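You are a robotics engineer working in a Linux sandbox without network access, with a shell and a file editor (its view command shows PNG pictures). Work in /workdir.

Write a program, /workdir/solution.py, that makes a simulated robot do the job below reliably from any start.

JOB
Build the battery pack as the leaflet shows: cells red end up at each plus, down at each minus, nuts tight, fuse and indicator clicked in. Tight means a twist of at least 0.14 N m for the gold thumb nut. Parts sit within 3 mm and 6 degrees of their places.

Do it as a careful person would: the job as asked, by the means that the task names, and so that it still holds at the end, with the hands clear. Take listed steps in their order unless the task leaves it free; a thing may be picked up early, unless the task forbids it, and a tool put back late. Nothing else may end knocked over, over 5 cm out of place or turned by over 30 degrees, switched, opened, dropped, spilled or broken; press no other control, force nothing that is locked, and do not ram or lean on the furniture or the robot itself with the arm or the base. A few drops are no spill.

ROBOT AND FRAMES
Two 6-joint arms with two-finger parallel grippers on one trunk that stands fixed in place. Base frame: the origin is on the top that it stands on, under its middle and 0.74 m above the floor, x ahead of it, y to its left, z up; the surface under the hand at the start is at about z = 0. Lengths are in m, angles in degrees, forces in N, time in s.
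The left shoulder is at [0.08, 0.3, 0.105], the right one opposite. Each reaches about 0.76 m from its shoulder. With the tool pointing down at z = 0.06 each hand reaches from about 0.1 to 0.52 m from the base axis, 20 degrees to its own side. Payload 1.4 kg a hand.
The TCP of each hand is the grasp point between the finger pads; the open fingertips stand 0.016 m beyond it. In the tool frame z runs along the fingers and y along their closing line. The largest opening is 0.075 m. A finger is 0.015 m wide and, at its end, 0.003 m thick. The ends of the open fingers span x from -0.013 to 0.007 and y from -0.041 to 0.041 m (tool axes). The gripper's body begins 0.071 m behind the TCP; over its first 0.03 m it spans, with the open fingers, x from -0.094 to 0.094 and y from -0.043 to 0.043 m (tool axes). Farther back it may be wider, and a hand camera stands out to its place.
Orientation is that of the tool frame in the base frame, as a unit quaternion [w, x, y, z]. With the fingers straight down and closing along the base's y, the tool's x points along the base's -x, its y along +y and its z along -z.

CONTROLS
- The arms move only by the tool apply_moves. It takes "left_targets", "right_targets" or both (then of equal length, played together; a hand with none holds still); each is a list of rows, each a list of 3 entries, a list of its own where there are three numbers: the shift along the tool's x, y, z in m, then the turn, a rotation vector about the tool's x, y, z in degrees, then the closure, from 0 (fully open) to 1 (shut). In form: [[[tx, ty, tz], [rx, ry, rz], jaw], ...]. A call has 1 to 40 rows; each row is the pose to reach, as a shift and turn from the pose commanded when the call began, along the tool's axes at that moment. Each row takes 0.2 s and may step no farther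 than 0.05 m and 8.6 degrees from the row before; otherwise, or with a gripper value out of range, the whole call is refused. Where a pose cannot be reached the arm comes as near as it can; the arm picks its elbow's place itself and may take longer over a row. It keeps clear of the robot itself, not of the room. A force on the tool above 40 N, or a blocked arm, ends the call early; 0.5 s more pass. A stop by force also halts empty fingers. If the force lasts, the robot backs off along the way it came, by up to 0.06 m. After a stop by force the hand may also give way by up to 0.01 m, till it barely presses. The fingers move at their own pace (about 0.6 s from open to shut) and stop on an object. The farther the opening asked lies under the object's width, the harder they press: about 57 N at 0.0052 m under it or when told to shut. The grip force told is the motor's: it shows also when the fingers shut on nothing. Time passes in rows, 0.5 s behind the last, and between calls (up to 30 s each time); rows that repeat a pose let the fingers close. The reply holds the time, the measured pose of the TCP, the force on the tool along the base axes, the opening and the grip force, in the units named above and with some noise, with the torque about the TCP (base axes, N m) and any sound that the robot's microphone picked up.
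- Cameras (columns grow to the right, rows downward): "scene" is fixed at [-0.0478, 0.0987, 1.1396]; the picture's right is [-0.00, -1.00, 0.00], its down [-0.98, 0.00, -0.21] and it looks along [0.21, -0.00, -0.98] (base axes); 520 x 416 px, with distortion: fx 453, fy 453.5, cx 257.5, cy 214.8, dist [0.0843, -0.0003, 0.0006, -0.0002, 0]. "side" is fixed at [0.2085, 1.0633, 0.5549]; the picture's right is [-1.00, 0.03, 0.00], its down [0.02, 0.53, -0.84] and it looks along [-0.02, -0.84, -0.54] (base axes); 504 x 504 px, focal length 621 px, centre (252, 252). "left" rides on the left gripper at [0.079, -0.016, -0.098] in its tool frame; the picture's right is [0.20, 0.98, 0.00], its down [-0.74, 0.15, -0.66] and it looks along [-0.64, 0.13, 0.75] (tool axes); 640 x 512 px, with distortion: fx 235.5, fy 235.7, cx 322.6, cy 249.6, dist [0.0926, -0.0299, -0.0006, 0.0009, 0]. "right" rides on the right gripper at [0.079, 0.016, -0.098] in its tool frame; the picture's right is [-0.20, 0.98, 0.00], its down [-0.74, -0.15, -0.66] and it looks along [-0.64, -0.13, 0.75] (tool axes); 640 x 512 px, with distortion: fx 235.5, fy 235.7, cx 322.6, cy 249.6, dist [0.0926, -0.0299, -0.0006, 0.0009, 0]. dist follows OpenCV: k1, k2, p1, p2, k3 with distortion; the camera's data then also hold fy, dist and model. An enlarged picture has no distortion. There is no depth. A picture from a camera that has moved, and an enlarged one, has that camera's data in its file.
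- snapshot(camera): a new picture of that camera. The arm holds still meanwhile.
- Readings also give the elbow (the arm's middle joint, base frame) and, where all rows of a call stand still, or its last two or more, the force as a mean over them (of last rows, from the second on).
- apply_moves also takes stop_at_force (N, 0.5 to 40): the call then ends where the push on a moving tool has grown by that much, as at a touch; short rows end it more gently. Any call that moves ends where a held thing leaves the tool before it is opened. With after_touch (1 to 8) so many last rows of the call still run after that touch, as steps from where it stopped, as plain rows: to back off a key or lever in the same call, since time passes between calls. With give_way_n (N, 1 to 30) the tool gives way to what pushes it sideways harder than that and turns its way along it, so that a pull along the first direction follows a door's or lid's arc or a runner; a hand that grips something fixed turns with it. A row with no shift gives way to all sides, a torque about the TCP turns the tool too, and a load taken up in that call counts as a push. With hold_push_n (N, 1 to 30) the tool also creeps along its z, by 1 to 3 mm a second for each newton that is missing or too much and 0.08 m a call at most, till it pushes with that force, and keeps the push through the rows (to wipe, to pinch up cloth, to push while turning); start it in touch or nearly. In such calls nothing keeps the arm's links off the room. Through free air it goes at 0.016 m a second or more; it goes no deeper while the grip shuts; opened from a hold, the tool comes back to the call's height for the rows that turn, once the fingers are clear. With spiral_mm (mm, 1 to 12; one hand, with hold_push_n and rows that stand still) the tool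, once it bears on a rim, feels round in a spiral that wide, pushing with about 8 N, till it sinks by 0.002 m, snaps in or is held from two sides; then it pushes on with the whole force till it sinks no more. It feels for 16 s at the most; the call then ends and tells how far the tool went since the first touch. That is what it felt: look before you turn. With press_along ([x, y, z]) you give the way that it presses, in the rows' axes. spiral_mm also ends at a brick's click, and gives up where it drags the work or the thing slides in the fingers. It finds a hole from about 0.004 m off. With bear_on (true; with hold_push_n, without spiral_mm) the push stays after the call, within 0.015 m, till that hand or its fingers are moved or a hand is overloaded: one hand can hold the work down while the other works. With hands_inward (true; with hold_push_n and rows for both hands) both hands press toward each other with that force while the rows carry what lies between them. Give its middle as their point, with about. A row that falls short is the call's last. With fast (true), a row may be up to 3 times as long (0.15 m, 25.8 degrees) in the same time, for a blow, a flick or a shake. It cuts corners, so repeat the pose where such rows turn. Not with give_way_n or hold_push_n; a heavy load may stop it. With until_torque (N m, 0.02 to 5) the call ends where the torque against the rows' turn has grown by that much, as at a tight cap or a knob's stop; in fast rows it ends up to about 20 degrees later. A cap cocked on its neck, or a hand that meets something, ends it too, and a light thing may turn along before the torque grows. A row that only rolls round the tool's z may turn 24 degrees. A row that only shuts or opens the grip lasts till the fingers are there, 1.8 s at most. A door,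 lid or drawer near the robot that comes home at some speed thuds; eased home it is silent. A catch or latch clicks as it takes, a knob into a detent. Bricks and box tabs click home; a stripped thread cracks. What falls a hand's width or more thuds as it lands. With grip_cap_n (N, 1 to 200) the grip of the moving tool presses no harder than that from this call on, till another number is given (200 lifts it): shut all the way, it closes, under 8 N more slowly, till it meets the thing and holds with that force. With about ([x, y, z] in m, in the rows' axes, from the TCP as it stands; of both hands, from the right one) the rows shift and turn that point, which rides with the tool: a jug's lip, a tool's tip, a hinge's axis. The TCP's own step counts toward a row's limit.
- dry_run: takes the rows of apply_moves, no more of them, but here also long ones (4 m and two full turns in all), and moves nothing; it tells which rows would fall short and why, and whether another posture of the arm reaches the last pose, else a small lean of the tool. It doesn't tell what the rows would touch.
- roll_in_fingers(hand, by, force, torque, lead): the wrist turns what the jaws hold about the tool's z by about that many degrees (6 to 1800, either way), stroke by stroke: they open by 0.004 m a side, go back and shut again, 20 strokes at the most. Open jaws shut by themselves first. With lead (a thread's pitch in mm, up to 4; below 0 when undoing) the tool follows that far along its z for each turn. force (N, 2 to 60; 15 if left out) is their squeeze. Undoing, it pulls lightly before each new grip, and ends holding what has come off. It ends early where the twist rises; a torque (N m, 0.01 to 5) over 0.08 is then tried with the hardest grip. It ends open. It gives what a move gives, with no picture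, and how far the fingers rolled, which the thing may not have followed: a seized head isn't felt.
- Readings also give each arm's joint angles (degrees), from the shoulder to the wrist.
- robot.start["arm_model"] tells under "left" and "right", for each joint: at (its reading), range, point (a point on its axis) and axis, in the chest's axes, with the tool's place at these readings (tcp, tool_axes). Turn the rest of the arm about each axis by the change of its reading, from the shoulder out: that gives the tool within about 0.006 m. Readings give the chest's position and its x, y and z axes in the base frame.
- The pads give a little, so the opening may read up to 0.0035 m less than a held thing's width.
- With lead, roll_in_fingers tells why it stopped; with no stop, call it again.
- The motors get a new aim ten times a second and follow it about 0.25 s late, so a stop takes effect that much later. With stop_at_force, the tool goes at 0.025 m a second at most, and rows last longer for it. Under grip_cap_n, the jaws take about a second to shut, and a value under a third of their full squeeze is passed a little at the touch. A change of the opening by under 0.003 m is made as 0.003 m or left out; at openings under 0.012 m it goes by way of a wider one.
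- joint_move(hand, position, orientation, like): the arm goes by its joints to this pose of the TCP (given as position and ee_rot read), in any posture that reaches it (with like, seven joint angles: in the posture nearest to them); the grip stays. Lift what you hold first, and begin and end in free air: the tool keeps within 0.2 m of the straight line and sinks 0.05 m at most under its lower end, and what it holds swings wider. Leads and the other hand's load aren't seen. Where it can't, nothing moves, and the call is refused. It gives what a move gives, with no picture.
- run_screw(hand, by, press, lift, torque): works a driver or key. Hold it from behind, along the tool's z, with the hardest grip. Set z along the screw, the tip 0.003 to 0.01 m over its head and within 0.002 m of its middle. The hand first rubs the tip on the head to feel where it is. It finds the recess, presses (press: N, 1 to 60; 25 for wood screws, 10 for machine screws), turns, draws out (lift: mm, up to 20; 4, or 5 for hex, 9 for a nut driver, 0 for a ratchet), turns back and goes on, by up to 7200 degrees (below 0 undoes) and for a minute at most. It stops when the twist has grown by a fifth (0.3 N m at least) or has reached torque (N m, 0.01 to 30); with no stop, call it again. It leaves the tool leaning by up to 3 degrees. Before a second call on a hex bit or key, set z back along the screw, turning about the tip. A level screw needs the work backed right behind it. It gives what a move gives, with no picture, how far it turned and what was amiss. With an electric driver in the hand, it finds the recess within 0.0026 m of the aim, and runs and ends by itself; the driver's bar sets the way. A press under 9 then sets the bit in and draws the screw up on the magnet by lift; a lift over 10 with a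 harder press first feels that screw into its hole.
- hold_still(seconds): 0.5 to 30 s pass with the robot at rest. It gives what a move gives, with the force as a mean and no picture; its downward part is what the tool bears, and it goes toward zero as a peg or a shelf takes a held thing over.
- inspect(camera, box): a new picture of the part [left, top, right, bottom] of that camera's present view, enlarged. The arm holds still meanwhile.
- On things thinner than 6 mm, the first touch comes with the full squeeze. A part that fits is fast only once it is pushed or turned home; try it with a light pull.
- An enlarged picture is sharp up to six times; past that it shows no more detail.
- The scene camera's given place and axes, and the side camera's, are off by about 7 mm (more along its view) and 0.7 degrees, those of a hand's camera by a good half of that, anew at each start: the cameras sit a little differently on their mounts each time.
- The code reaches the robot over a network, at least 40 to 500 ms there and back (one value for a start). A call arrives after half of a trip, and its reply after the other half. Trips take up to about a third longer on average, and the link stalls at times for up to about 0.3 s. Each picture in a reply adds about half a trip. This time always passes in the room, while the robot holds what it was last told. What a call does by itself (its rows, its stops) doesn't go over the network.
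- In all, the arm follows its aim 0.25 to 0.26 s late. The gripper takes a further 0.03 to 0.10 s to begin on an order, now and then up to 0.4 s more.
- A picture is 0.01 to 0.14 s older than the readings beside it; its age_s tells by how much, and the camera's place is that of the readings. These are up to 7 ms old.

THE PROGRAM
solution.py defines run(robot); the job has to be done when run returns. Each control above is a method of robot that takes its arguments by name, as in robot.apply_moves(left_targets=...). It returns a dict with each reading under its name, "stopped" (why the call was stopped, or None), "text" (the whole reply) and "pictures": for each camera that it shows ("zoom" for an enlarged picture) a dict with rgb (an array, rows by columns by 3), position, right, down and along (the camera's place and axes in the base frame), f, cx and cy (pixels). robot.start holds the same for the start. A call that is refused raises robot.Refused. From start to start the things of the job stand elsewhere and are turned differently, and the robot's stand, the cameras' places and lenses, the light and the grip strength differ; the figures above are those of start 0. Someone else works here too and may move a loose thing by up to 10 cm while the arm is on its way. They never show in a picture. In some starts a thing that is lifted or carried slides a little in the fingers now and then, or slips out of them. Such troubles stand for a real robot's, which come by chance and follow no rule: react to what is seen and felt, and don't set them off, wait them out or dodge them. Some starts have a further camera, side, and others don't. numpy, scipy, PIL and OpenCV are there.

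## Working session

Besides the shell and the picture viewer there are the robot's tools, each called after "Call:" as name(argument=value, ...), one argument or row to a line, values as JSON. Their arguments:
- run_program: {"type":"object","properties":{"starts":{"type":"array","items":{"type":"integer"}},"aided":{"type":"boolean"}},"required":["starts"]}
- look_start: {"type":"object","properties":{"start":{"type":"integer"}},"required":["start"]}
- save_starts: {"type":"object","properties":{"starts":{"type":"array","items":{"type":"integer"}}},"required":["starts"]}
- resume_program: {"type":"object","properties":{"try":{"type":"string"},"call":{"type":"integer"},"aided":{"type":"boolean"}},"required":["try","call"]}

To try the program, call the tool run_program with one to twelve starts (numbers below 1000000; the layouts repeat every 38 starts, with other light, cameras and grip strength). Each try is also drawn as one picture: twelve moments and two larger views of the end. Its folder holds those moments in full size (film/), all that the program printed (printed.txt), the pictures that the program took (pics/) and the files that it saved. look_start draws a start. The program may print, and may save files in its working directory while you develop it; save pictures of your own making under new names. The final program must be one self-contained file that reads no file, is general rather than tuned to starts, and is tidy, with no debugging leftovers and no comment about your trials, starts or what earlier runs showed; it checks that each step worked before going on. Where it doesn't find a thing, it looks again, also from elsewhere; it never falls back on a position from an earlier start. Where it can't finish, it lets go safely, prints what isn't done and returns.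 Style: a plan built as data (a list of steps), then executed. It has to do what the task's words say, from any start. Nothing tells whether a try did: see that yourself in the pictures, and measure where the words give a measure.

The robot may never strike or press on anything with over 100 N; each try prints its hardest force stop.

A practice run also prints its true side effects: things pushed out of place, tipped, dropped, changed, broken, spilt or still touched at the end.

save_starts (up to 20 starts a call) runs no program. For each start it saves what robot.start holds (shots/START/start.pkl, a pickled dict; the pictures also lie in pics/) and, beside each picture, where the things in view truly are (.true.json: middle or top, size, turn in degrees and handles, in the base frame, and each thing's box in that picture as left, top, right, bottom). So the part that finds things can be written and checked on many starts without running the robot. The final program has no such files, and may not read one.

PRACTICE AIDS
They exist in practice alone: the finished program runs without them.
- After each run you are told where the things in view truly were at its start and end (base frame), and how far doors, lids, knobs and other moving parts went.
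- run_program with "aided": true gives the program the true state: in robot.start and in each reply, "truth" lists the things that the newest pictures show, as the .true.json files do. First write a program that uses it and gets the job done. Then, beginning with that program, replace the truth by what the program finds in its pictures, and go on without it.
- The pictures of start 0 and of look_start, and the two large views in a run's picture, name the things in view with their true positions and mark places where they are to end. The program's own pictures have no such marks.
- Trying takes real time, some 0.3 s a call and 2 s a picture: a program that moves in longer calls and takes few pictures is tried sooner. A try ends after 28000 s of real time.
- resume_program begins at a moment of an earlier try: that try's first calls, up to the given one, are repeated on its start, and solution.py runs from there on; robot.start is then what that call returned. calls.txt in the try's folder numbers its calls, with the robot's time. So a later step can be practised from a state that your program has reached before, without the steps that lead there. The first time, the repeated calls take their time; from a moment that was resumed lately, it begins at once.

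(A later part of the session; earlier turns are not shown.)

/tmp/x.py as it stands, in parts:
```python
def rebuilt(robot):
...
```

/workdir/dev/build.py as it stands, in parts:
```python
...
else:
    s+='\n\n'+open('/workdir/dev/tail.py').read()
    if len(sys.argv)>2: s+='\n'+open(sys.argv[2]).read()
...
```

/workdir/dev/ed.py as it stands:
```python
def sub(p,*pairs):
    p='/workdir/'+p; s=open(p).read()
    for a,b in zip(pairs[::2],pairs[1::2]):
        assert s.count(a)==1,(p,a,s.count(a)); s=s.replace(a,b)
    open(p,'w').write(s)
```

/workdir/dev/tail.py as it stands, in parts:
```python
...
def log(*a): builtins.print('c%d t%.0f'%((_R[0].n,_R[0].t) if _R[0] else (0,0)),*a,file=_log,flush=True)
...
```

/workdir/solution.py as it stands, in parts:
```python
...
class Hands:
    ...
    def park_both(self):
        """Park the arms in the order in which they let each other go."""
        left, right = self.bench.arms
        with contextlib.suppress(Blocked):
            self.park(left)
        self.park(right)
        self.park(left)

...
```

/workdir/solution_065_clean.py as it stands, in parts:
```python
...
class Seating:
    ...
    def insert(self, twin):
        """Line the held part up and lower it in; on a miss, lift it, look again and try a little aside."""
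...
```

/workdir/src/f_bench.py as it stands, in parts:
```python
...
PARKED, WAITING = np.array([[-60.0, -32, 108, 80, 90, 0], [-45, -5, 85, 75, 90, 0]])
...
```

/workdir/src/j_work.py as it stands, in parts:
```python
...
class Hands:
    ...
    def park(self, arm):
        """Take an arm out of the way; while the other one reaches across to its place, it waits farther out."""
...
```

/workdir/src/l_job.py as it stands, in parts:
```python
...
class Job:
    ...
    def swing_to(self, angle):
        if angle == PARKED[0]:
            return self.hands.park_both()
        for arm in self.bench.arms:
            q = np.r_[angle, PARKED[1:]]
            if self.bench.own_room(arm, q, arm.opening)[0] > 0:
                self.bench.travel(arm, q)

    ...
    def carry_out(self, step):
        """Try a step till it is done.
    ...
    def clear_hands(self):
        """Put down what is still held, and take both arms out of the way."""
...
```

```bash
cd /workdir && grep -v -E "find |creep|pack " runs/068_start257/log.txt | cut -c1-190 | head -120
```

```text
c1259 t1670 [0.81, 0.79, 0.84, 0.83, 0.85, 0.76, 0.85, 0.56, 0.47, 0.86]
c1260 t1670     look r fus 0.85/41 d9.3 a7.9
c1262 t1674    !! balk left 3 [-53.98 -29.37 108.38  79.85  86.37   1.02] [166.33 426.74 201.27]
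c1262 t1674 travel left [-60. -32. 108.  80.  90.   0.] the robot itself is in the left arm's way
c1264 t1678 travel left [-45.  -5.  85.  75.  90.   0.] ok
c1265 t1678    !! balk left 3 [-57.37 -27.38 104.13  79.24  90.01   0.06] [157.65 452.25 216.81]
c1265 t1678 travel left [-60. -32. 108.  80.  90.   0.] the robot itself is in the left arm's way
c1267 t1680 travel left [-45.  -5.  85.  75.  90.   0.] ok
c1267 t1680 STEP 11 fuse clicked in real 11
c1272 t1688 travel right [-60. -32. 108.  80.  90.   0.] ok
c1274 t1693 travel left [ 11.91 -20.9   94.89  83.52  66.72 -69.9 ] ok
c1275 t1693     fingers left True [ 2.26 -0.79 -4.03 -0.11  0.02 -0.25]
c1276 t1693     look l bas 0.95/328 d6.5 a1.2
c1278 t1699 travel left [ 82.42  -0.46  94.33  81.77 124.32  64.62] ok
c1279 t1699     look l bas 0.58/447 d0.0 a0.0
c1279 t1699 >>> fuse clicked in: the base is not where it was
c1284 t1708 travel left [-60. -32. 108.  80.  90.   0.] ok
c1293 t1708   found ['leaflet', 'base'] missing []
c1297 t1729 travel left [ 14.26 -25.13 113.15  67.65  53.92 -82.11] ok
c1298 t1729     fingers left True [ 2.21 -0.86 -2.55 -0.07  0.04 -0.35]
c1299 t1729     look l bas 0.85/364 d12.8 a1.0
c1301 t1735 travel left [ 84.03  -9.68 111.6   70.98 130.35  59.18] ok
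c1302 t1735     look l bas 0.61/403 d5.6 a2.6
c1304 t1740 travel left [-60. -32. 108.  80.  90.   0.] ok
c1306 t1744 travel right [ 75.77 -15.58 115.83  59.94 129.43  35.27] ok
c1307 t1744     fingers right True [ 2.05 -2.58 -8.6   0.05  0.15  0.1 ]
c1308 t1744     look r bas 0.55/416 d0.0 a0.0
c1308 t1744 >>> fuse clicked in: the base is not where it was
c1313 t1752 travel right [-60. -32. 108.  80.  90.   0.] ok
c1322 t1752   found ['base'] missing []
c1326 t1769 travel left [ 11.64 -29.13 120.64  74.93  46.18 -80.38] ok
c1327 t1769     fingers left True [ 2.15 -0.75 -2.22 -0.01  0.05 -0.31]
c1328 t1769     look l bas 0.89/321 d3.6 a0.3
c1330 t1775 travel left [ 98.51 -17.1  120.6   60.82 134.21  56.82] ok
c1331 t1775     look l bas 0.94/373 d3.6 a2.7
c1333 t1780 travel left [-60. -32. 108.  80.  90.   0.] ok
c1337 t1787 travel right [ 31.42  11.53  72.99  74.11  71.14 -68.05] ok
c1338 t1787     fingers right True [ 2.05 -2.69 -8.73 -0.01  0.15  0.16]
c1339 t1787     look r bas 0.79/364 d4.9 a4.6
c1341 t1792 travel right [ 91.81 -37.69 124.75  56.45 125.74  33.8 ] ok
c1342 t1792     look r bas 0.72/341 d6.9 a2.8
c1342 t1792   plan fuse [149.69 -96.54 180.94] Rf-175@10~L+0@13  15.3 2s
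c1344 t1799 travel right [ 47.68 -14.39 144.36 -56.11  30.49   0.15] ok
c1345 t1799     look r fus 0.30/45 d0.0 a0.0
c1349 t1807 travel left [  36.82  -76.33  151.96   23.73   51.03 -100.72] ok
c1350 t1807     look l fus 0.03/68 d0.0 a0.0
c1353 t1810     look l fus 0.03/72 d0.0 a0.0
c1358 t1818 >>> fuse clicked in: the fingers shut to 0 mm on the fuse
c1365 t1830 travel left [-60. -32. 108.  80.  90.   0.] ok
c1367 t1834 travel right [ 82.59 -26.12 158.07  -0.32 102.19 -82.47] ok
c1368 t1834     look r fus 0.33/79 d0.0 a0.0
c1374 t1843     look r fus 0.15/97 d0.0 a0.0
c1374 t1843 >>> fuse clicked in: the fuse is not where it was
c1382 t1858 travel right [-60. -32. 108.  80.  90.   0.] ok
c1391 t1858   found ['fuse'] missing []
c1395 t1870 travel left [ 17.52 -27.53 127.94  64.13  45.89 -75.88] ok
c1396 t1870   found ['fuse'] missing []
c1396 t1870   plan fuse [266.45 115.79  10.77] L+70@16~Rf-10@19  12.2 8s
c1398 t1881 travel left [ 26.77  -2.84 124.25  53.19  58.64 -78.26] ok
c1399 t1881     look l fus 0.99/112 d0.9 a0.5
c1402 t1883     look l fus 1.00/110 d0.8 a0.2
c1405 t1888     gripped w 24.7 F 56
c1407 t1890     look l fus 0.87/67 d0.7 a0.2
c1407 t1890   plan fuse [261.47 118.94  38.88] L+70@16~Rf-10@19  11.9 2s
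c1411 t1903 travel left [ 24.31  -7.54 127.28  24.64  68.37  83.42] ok
c1412 t1903     look l fus 0.97/68 d0.3 a0.5
c1414 t1908 travel right [ 70.46 -12.13 141.34 -15.2  133.79  60.74] ok
c1415 t1908     look r fus 0.72/48 d6.0 a0.8
c1416 t1908     look r fus 1.00/27 d0.2 a0.2
c1420 t1913     look r fus 1.00/22 d0.0 a0.0
c1427 t1922 >>> fuse clicked in: the fingers shut to 0 mm on the fuse
c1430 t1926   plan fuse [353.87  71.26 100.35] L+70@16~Rf-10@19  15.2 11s
c1432 t1941 travel right [-60. -32. 108.  80.  90.   0.] ok
c1434 t1943 travel left [  7.71  17.51 107.95  56.78  31.15  58.08] ok
c1435 t1943     look l fus 0.96/70 d2.5 a1.1
c1439 t1951 travel right [ 68.98  28.15  60.52  74.17 107.62 -92.04] ok
c1440 t1951     look r fus 0.78/78 d8.6 a0.3
c1441 t1951     look r fus 1.00/47 d0.4 a0.1
c1445 t1956     look r fus 1.00/43 d0.4 a0.1
c1450 t1962     gripped w 8.8 F 56
c1453 t1965     look r fus 0.94/37 d0.6 a0.7
c1453 t1965   plan fuse [348.45  92.19 111.58] Rf+9@18  0.5 1s
c1455 t1970 travel left [-60. -32. 108.  80.  90.   0.] ok
c1457 t1973 travel right [ 56.17  15.47  84.91  69.87  86.82 -46.  ] ok
c1458 t1973     look r fus 0.97/37 d0.1 a0.3
c1459 t1973     look r fus 0.94/21 d0.0 a0.0; bas 0.98/159 d2.4 a0.4; bri 0.96/130 d1.9 a0.9; nut 0.00/0 d0.0 a0.0
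c1464 t1978     look r fus 0.92/27 d0.0 a0.2; bas 1.00/79 d0.8 a0.2; bri 0.94/156 d0.7 a0.1; nut 0.00/0 d0.0 a0.0
c1464 t1978     doubt 14.8 0.70 F [0.4 0.3 1. ]
c1466 t1984 travel left [ 81.76 -31.8  132.44  35.9  134.74  45.52] ok
c1467 t1984     look l fus 0.99/37 d1.8 a0.5; bas 0.91/276 d0.4 a0.3; bri 0.91/203 d0.2 a0.0; nut 0.88/40 d0.1 a0.0
c1468 t1984     look l fus 0.95/50 d0.2 a0.3; bas 0.95/42 d0.0 a0.0; bri 0.89/235 d0.1 a0.1; nut 0.00/0 d0.0 a0.0
c1478 t1997     look l fus 0.90/39 d0.5 a0.1; bas 0.87/53 d0.0 a0.0; bri 0.95/212 d0.0 a0.0; nut 0.00/0 d0.0 a0.0
c1478 t1997     seen 5.8 1.04 F [-0.4 -0.1  6.1]
c1479 t1999     press 0.2 6.00 F [-0.1 -0.3  6.8]
c1480 t2001     press 1.1 10.00 F [ 0.4  0.9 10.1]
c1481 t2002     press 1.5 13.00 F [ 1.1  0.1 12.4]
c1482 t2004    !! apply_moves {'heard': 'snap'} None
c1482 t2004     press 7.2 16.00 F [ 1.1  0.7 13.8]
c1483 t2007     firm 0.5 0.33 F [-0.5  1.3  1.7]
c1486 t2010     look l fus 0.92/42 d0.2 a0.0; bas 0.91/50 d0.1 a0.0; bri 0.94/214 d0.0 a0.0; nut 0.00/0 d0.0 a0.0
c1486 t2010     home 0.0 0.13 F [-1.3 -1.9 -1.4]
c1486 t2010 >>> done fuse clicked in
c1486 t2010 STEP 12 indicator clicked in real 359
c1490 t2018 travel right [-60. -32. 108.  80.  90.   0.] ok
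c1492 t2020 travel left [ 60.07 -32.24 133.34  49.25  94.67  34.12] ok
c1493 t2020   found ['indicator'] missing []
c1493 t2020   plan indicator [182.54  69.49  -0.97] R+15@13_L+0@13  6.7 1s
c1495 t2027 travel left [-60. -32. 108.  80.  90.   0.] ok
c1499 t2036 travel right [ 75.53  27.09  84.28  66.63  84.9  -93.56] ok
c1500 t2036     look r ind 0.94/225 d4.3 a0.2
c1503 t2039     look r ind 0.96/223 d1.1 a0.1
c1505 t2042     gripped w 34.8 F 56
c1507 t2044     look r ind 0.98/179 d0.2 a0.5
c1507 t2044   plan indicator [181.04  66.2   23.03] R+16@14_L+0@13  6.4 1s
c1509 t2048 travel right [83.03 33.45 74.11 61.57 91.97 -6.94] ok
c1510 t2048     look r ind 0.89/179 d0.3 a0.2
c1516 t2057     look r ind 0.94/225 d3.0 a1.0
c1516 t2057   plan indicator [130.   114.4   -0.71] L+0@13  0.8 1s
c1518 t2065 travel right [-60. -32. 108.  80.  90.   0.] ok
c1522 t2071 travel left [ 76.35  18.11 107.56  77.61  94.11 -14.08] ok
```

```bash
cd /workdir && cat /tmp/setup.py > /tmp/x.py; cat >> /tmp/x.py <<'EOF'
def run(robot):
    global save,WAITING
    save=lambda *a: None
    WAITING=PARKED
    try:
        job,plan=rebuilt(robot)
        L,Rr=job.bench.arms
        job.click_in=lambda step: job.hands.park(L)
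        job.carry_out(plan[11]); log('>>> unjammed')
        job.clear_hands(); log('>>> cleared')
    except Exception: log(traceback.format_exc()); raise
EOF
python3 dev/build.py dev /tmp/x.py
```

```text
3233 lines
```

Call:
resume_program(
  try="065_start257",
  call=1257,
)

```text
start 257: the program crashed; ended at 1731 s after 37 calls; force stops 0; side effects: none; picture: runs/069_start257/film.png
truly, at the start (base frame, m): pack base middle [0.268, 0.016, 0.046], turned 102.0 degrees; lithium cell middle [0.324, -0.141, 0.037], turned -90.0 degrees; lithium cell middle [0.324, -0.193, 0.037], turned -90.0 degrees; lithium cell middle [0.324, -0.245, 0.037], turned -90.0 degrees; lithium cell middle [0.378, -0.141, 0.037], turned -90.0 degrees; lithium cell middle [0.378, -0.193, 0.037], turned -90.0 degrees; lithium cell middle [0.29, -0.351, 0.033], turned -131.0 degrees; spacer frame middle [0.268, 0.247, 0.02], turned -99.0 degrees; contact bridge middle [0.338, 0.237, 0.021], turned -99.0 degrees; gold thumb nut middle [0.244, -0.199, 0.007], turned -37.0 degrees; gold thumb nut middle [0.238, -0.282, 0.007], turned -94.0 degrees; plug-in fuse middle [0.103, 0.155, 0.005], turned 118.0 degrees; charge indicator middle [0.185, 0.069, 0.008], turned 79.0 degrees; frame rest middle [0.303, 0.242, 0.008], turned -99.0 degrees; cell block middle [0.351, -0.193, 0.008], turned -90.0 degrees; fuse holder middle [0.205, 0.225, 0.005], turned -90.0 degrees
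truly, at the end (base frame, m): pack base middle [0.269, 0.017, 0.046], turned 102.0 degrees; lithium cell middle [0.281, -0.039, 0.04], turned 28.0 degrees; lithium cell middle [0.261, 0.051, 0.04], turned -62.0 degrees; lithium cell middle [0.256, 0.073, 0.041], turned -125.0 degrees; lithium cell middle [0.271, 0.006, 0.04], turned -62.0 degrees; lithium cell middle [0.267, 0.028, 0.041], turned -124.0 degrees; lithium cell middle [0.276, -0.017, 0.04], turned -68.0 degrees; spacer frame middle [0.268, 0.017, 0.052], turned -78.0 degrees; contact bridge middle [0.269, 0.017, 0.078], turned 102.0 degrees; gold thumb nut middle [0.286, -0.063, 0.089], turned 2.0 degrees; gold thumb nut middle [0.251, 0.097, 0.089], turned 111.0 degrees; plug-in fuse middle [0.196, 0.143, 0.005], turned 164.0 degrees; charge indicator middle [0.185, 0.069, 0.008], turned 79.0 degrees; keypad board middle [0.24, -0.635, 0.027], turned -90.0 degrees; fuse holder middle [0.205, 0.225, 0.005], turned -90.0 degrees; plate rest middle [0.28, -0.635, 0.009], turned -90.0 degrees
fuse clicked in: the robot itself is in the left arm's way
fuse clicked in: the robot itself is in the left arm's way
Traceback (most recent call last):
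  File "solution.py", line 3231, in run
    job.clear_hands(); log('>>> cleared')
    ~~~~~~~~~~~~~~~^^
  File "solution.py", line 3041, in clear_hands
    self.hands.put_away(arm)
    ~~~~~~~~~~~~~~~~~~~^^^^^
  File "solution.py", line 2335, in put_away
    self.stand(not arm.grip.rough and planner.on_table(node, node)[1] or planner.letting_go(*node), thing)
    ~~~~~~~~~~^^^^^^^^^^^^^^^^^^^^^^^^^^^^^^^^^^^^^^^^^^^^^^^^^^^^^^^^^^^^^^^^^^^^^^^^^^^^^^^^^^^^^^^^^^^^
  File "solution.py", line 2329, in stand
    self.sight(arm, thing)
    ~~~~~~~~~~^^^^^^^^^^^^
  File "solution.py", line 2256, in sight
    raise Trouble(f"the {thing.kind.name} is not where it was")
<run_path>.Trouble: the fuse is not where it was
```

```bash
cd /workdir && grep -v -E "find |creep|pack " runs/069_start257/log.txt | cut -c1-190 | head -60
```

```text
c1259 t1670 [0.81, 0.79, 0.84, 0.83, 0.85, 0.76, 0.85, 0.56, 0.47, 0.86]
c1260 t1670     look r fus 0.85/41 d9.3 a7.9
c1260 t1670 STEP 11 fuse clicked in real 6
c1262 t1674    !! balk left 3 [-53.98 -29.37 108.38  79.85  86.37   1.02] [166.33 426.74 201.27]
c1262 t1674 travel left [-60. -32. 108.  80.  90.   0.] the robot itself is in the left arm's way
c1262 t1674 >>> fuse clicked in: the robot itself is in the left arm's way
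c1266 t1678    !! balk left 2 [-58.36 -29.01 105.99  80.24  89.24   0.16] [151.08 443.1  211.19]
c1266 t1678 travel left [-60. -32. 108.  80.  90.   0.] the robot itself is in the left arm's way
c1266 t1678 >>> fuse clicked in: the robot itself is in the left arm's way
c1270 t1682    !! balk left 7 [-51.8  -29.26 105.2   69.31  87.24   1.82] [200.31 462.82 230.98]
c1270 t1682 travel left [-60. -32. 108.  80.  90.   0.] the robot itself is in the left arm's way
c1275 t1702 travel right [-60. -32. 108.  80.  90.   0.] ok
c1277 t1709 travel left [-60. -32. 108.  80.  90.   0.] ok
c1277 t1709 >>> unjammed
c1283 t1716 travel left [-60. -32. 108.  80.  90.   0.] ok
c1285 t1719 travel right [  0.28  18.11 113.48  81.41 122.81  49.98] ok
c1286 t1719     look r fus 0.19/68 d0.0 a0.0
c1292 t1728     look r fus 0.00/42 d0.0 a0.0
c1294 t1731 travel right [-60. -32. 108.  80.  90.   0.] ok
c1294 t1731 Traceback (most recent call last):
  File "solution.py", line 3231, in run
    job.clear_hands(); log('>>> cleared')
    ~~~~~~~~~~~~~~~^^
  File "solution.py", line 3041, in clear_hands
    self.hands.put_away(arm)
    ~~~~~~~~~~~~~~~~~~~^^^^^
  File "solution.py", line 2335, in put_away
    self.stand(not arm.grip.rough and planner.on_table(node, node)[1] or planner.letting_go(*node), thing)
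    ~~~~~~~~~~^^^^^^^^^^^^^^^^^^^^^^^^^^^^^^^^^^^^^^^^^^^^^^^^^^^^^^^^^^^^^^^^^^^^^^^^^^^^^^^^^^^^^^^^^^^^
  File "solution.py", line 2329, in stand
    self.sight(arm, thing)
    ~~~~~~~~~~^^^^^^^^^^^^
  File "solution.py", line 2256, in sight
    raise Trouble(f"the {thing.kind.name} is not where it was")
<run_path>.Trouble: the fuse is not where it was
```

```bash
cd /workdir && cat > /tmp/e.py <<'EOF'
import sys
sys.path.insert(0, '/workdir/dev')
from ed import sub
sub('src/l_job.py',
"""            return self.hands.park_both()
""",
"""            self.hands.park_both()
            return
""")
EOF
python3 /tmp/e.py && python3 dev/build.py clean && OMP_NUM_THREADS=1 python3 dev/lint.py solution.py; diff solution_065_clean.py solution.py; grep -nE "open\(|pickle|truth|import os|\.note\(" solution.py; cp -r src src_070; cp solution.py solution_070_clean.py
```

```text
3042 lines
undefined []
unused ['run']
methods never used ['click_in', 'screw_on']
attrs never read []
long lines []
1114c1114
< PARKED = np.array([-60.0, -32, 108, 80, 90, 0])
---
> PARKED, WAITING = np.array([[-60.0, -32, 108, 80, 90, 0], [-45, -5, 85, 75, 90, 0]])
1130a1131,1134
> class Blocked(Trouble):
>     """An arm has no way to where it should go."""
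> 
> 
1330c1334
<             raise Trouble(f"no clear way for the {arm.side} arm")
---
>             raise Blocked(f"no clear way for the {arm.side} arm")
1364c1368
<         raise Trouble(f"the robot itself is in the {arm.side} arm's way")
---
>         raise Blocked(f"the robot itself is in the {arm.side} arm's way")
2182,2183c2186,2201
<         if np.abs(arm.q - PARKED).max() > 6:
<             self.bench.travel(arm, PARKED)
---
>         """Take an arm out of the way; while the other one reaches across to its place, it waits farther out."""
>         try:
>             if np.abs(arm.q - PARKED).max() > 6:
>                 self.bench.travel(arm, PARKED)
>         except Blocked:
>             if self.bench.own_room(arm, WAITING, arm.opening)[0] < 0.005:
>                 raise
>             self.bench.travel(arm, WAITING)
> 
>     def park_both(self):
>         """Park the arms in the order in which they let each other go."""
>         left, right = self.bench.arms
>         with contextlib.suppress(Blocked):
>             self.park(left)
>         self.park(right)
>         self.park(left)
2784a2803,2805
>         if angle == PARKED[0]:
>             self.hands.park_both()
>             return
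2787c2808
<             if np.abs(arm.q - q).max() > 6 and (angle == PARKED[0] or self.bench.own_room(arm, q, arm.opening)[0] > 0):
---
>             if self.bench.own_room(arm, q, arm.opening)[0] > 0:
2971,2972c2992,2995
<         """Try a step till it is done; a part that keeps failing in the hand is put down and taken anew."""
<         failure, self.bench.berth, self.bench.misgivings, in_hand = None, BERTHS[0], [], 0
---
>         """Try a step till it is done.
> 
>         A part that keeps failing in the hand is put down and taken anew; arms that stay blocked start again from their places."""
>         failure, self.bench.berth, self.bench.misgivings, in_hand, blocked = None, BERTHS[0], [], 0, 0
2978a3002,3004
>                     blocked = blocked + 1 if isinstance(failure, Blocked) else 0
>                     if blocked % 3 == 2:
>                         self.hands.park_both()
2998,2999c3024
<             for arm in self.bench.arms:
<                 self.hands.park(arm)
---
>             self.hands.park_both()
```

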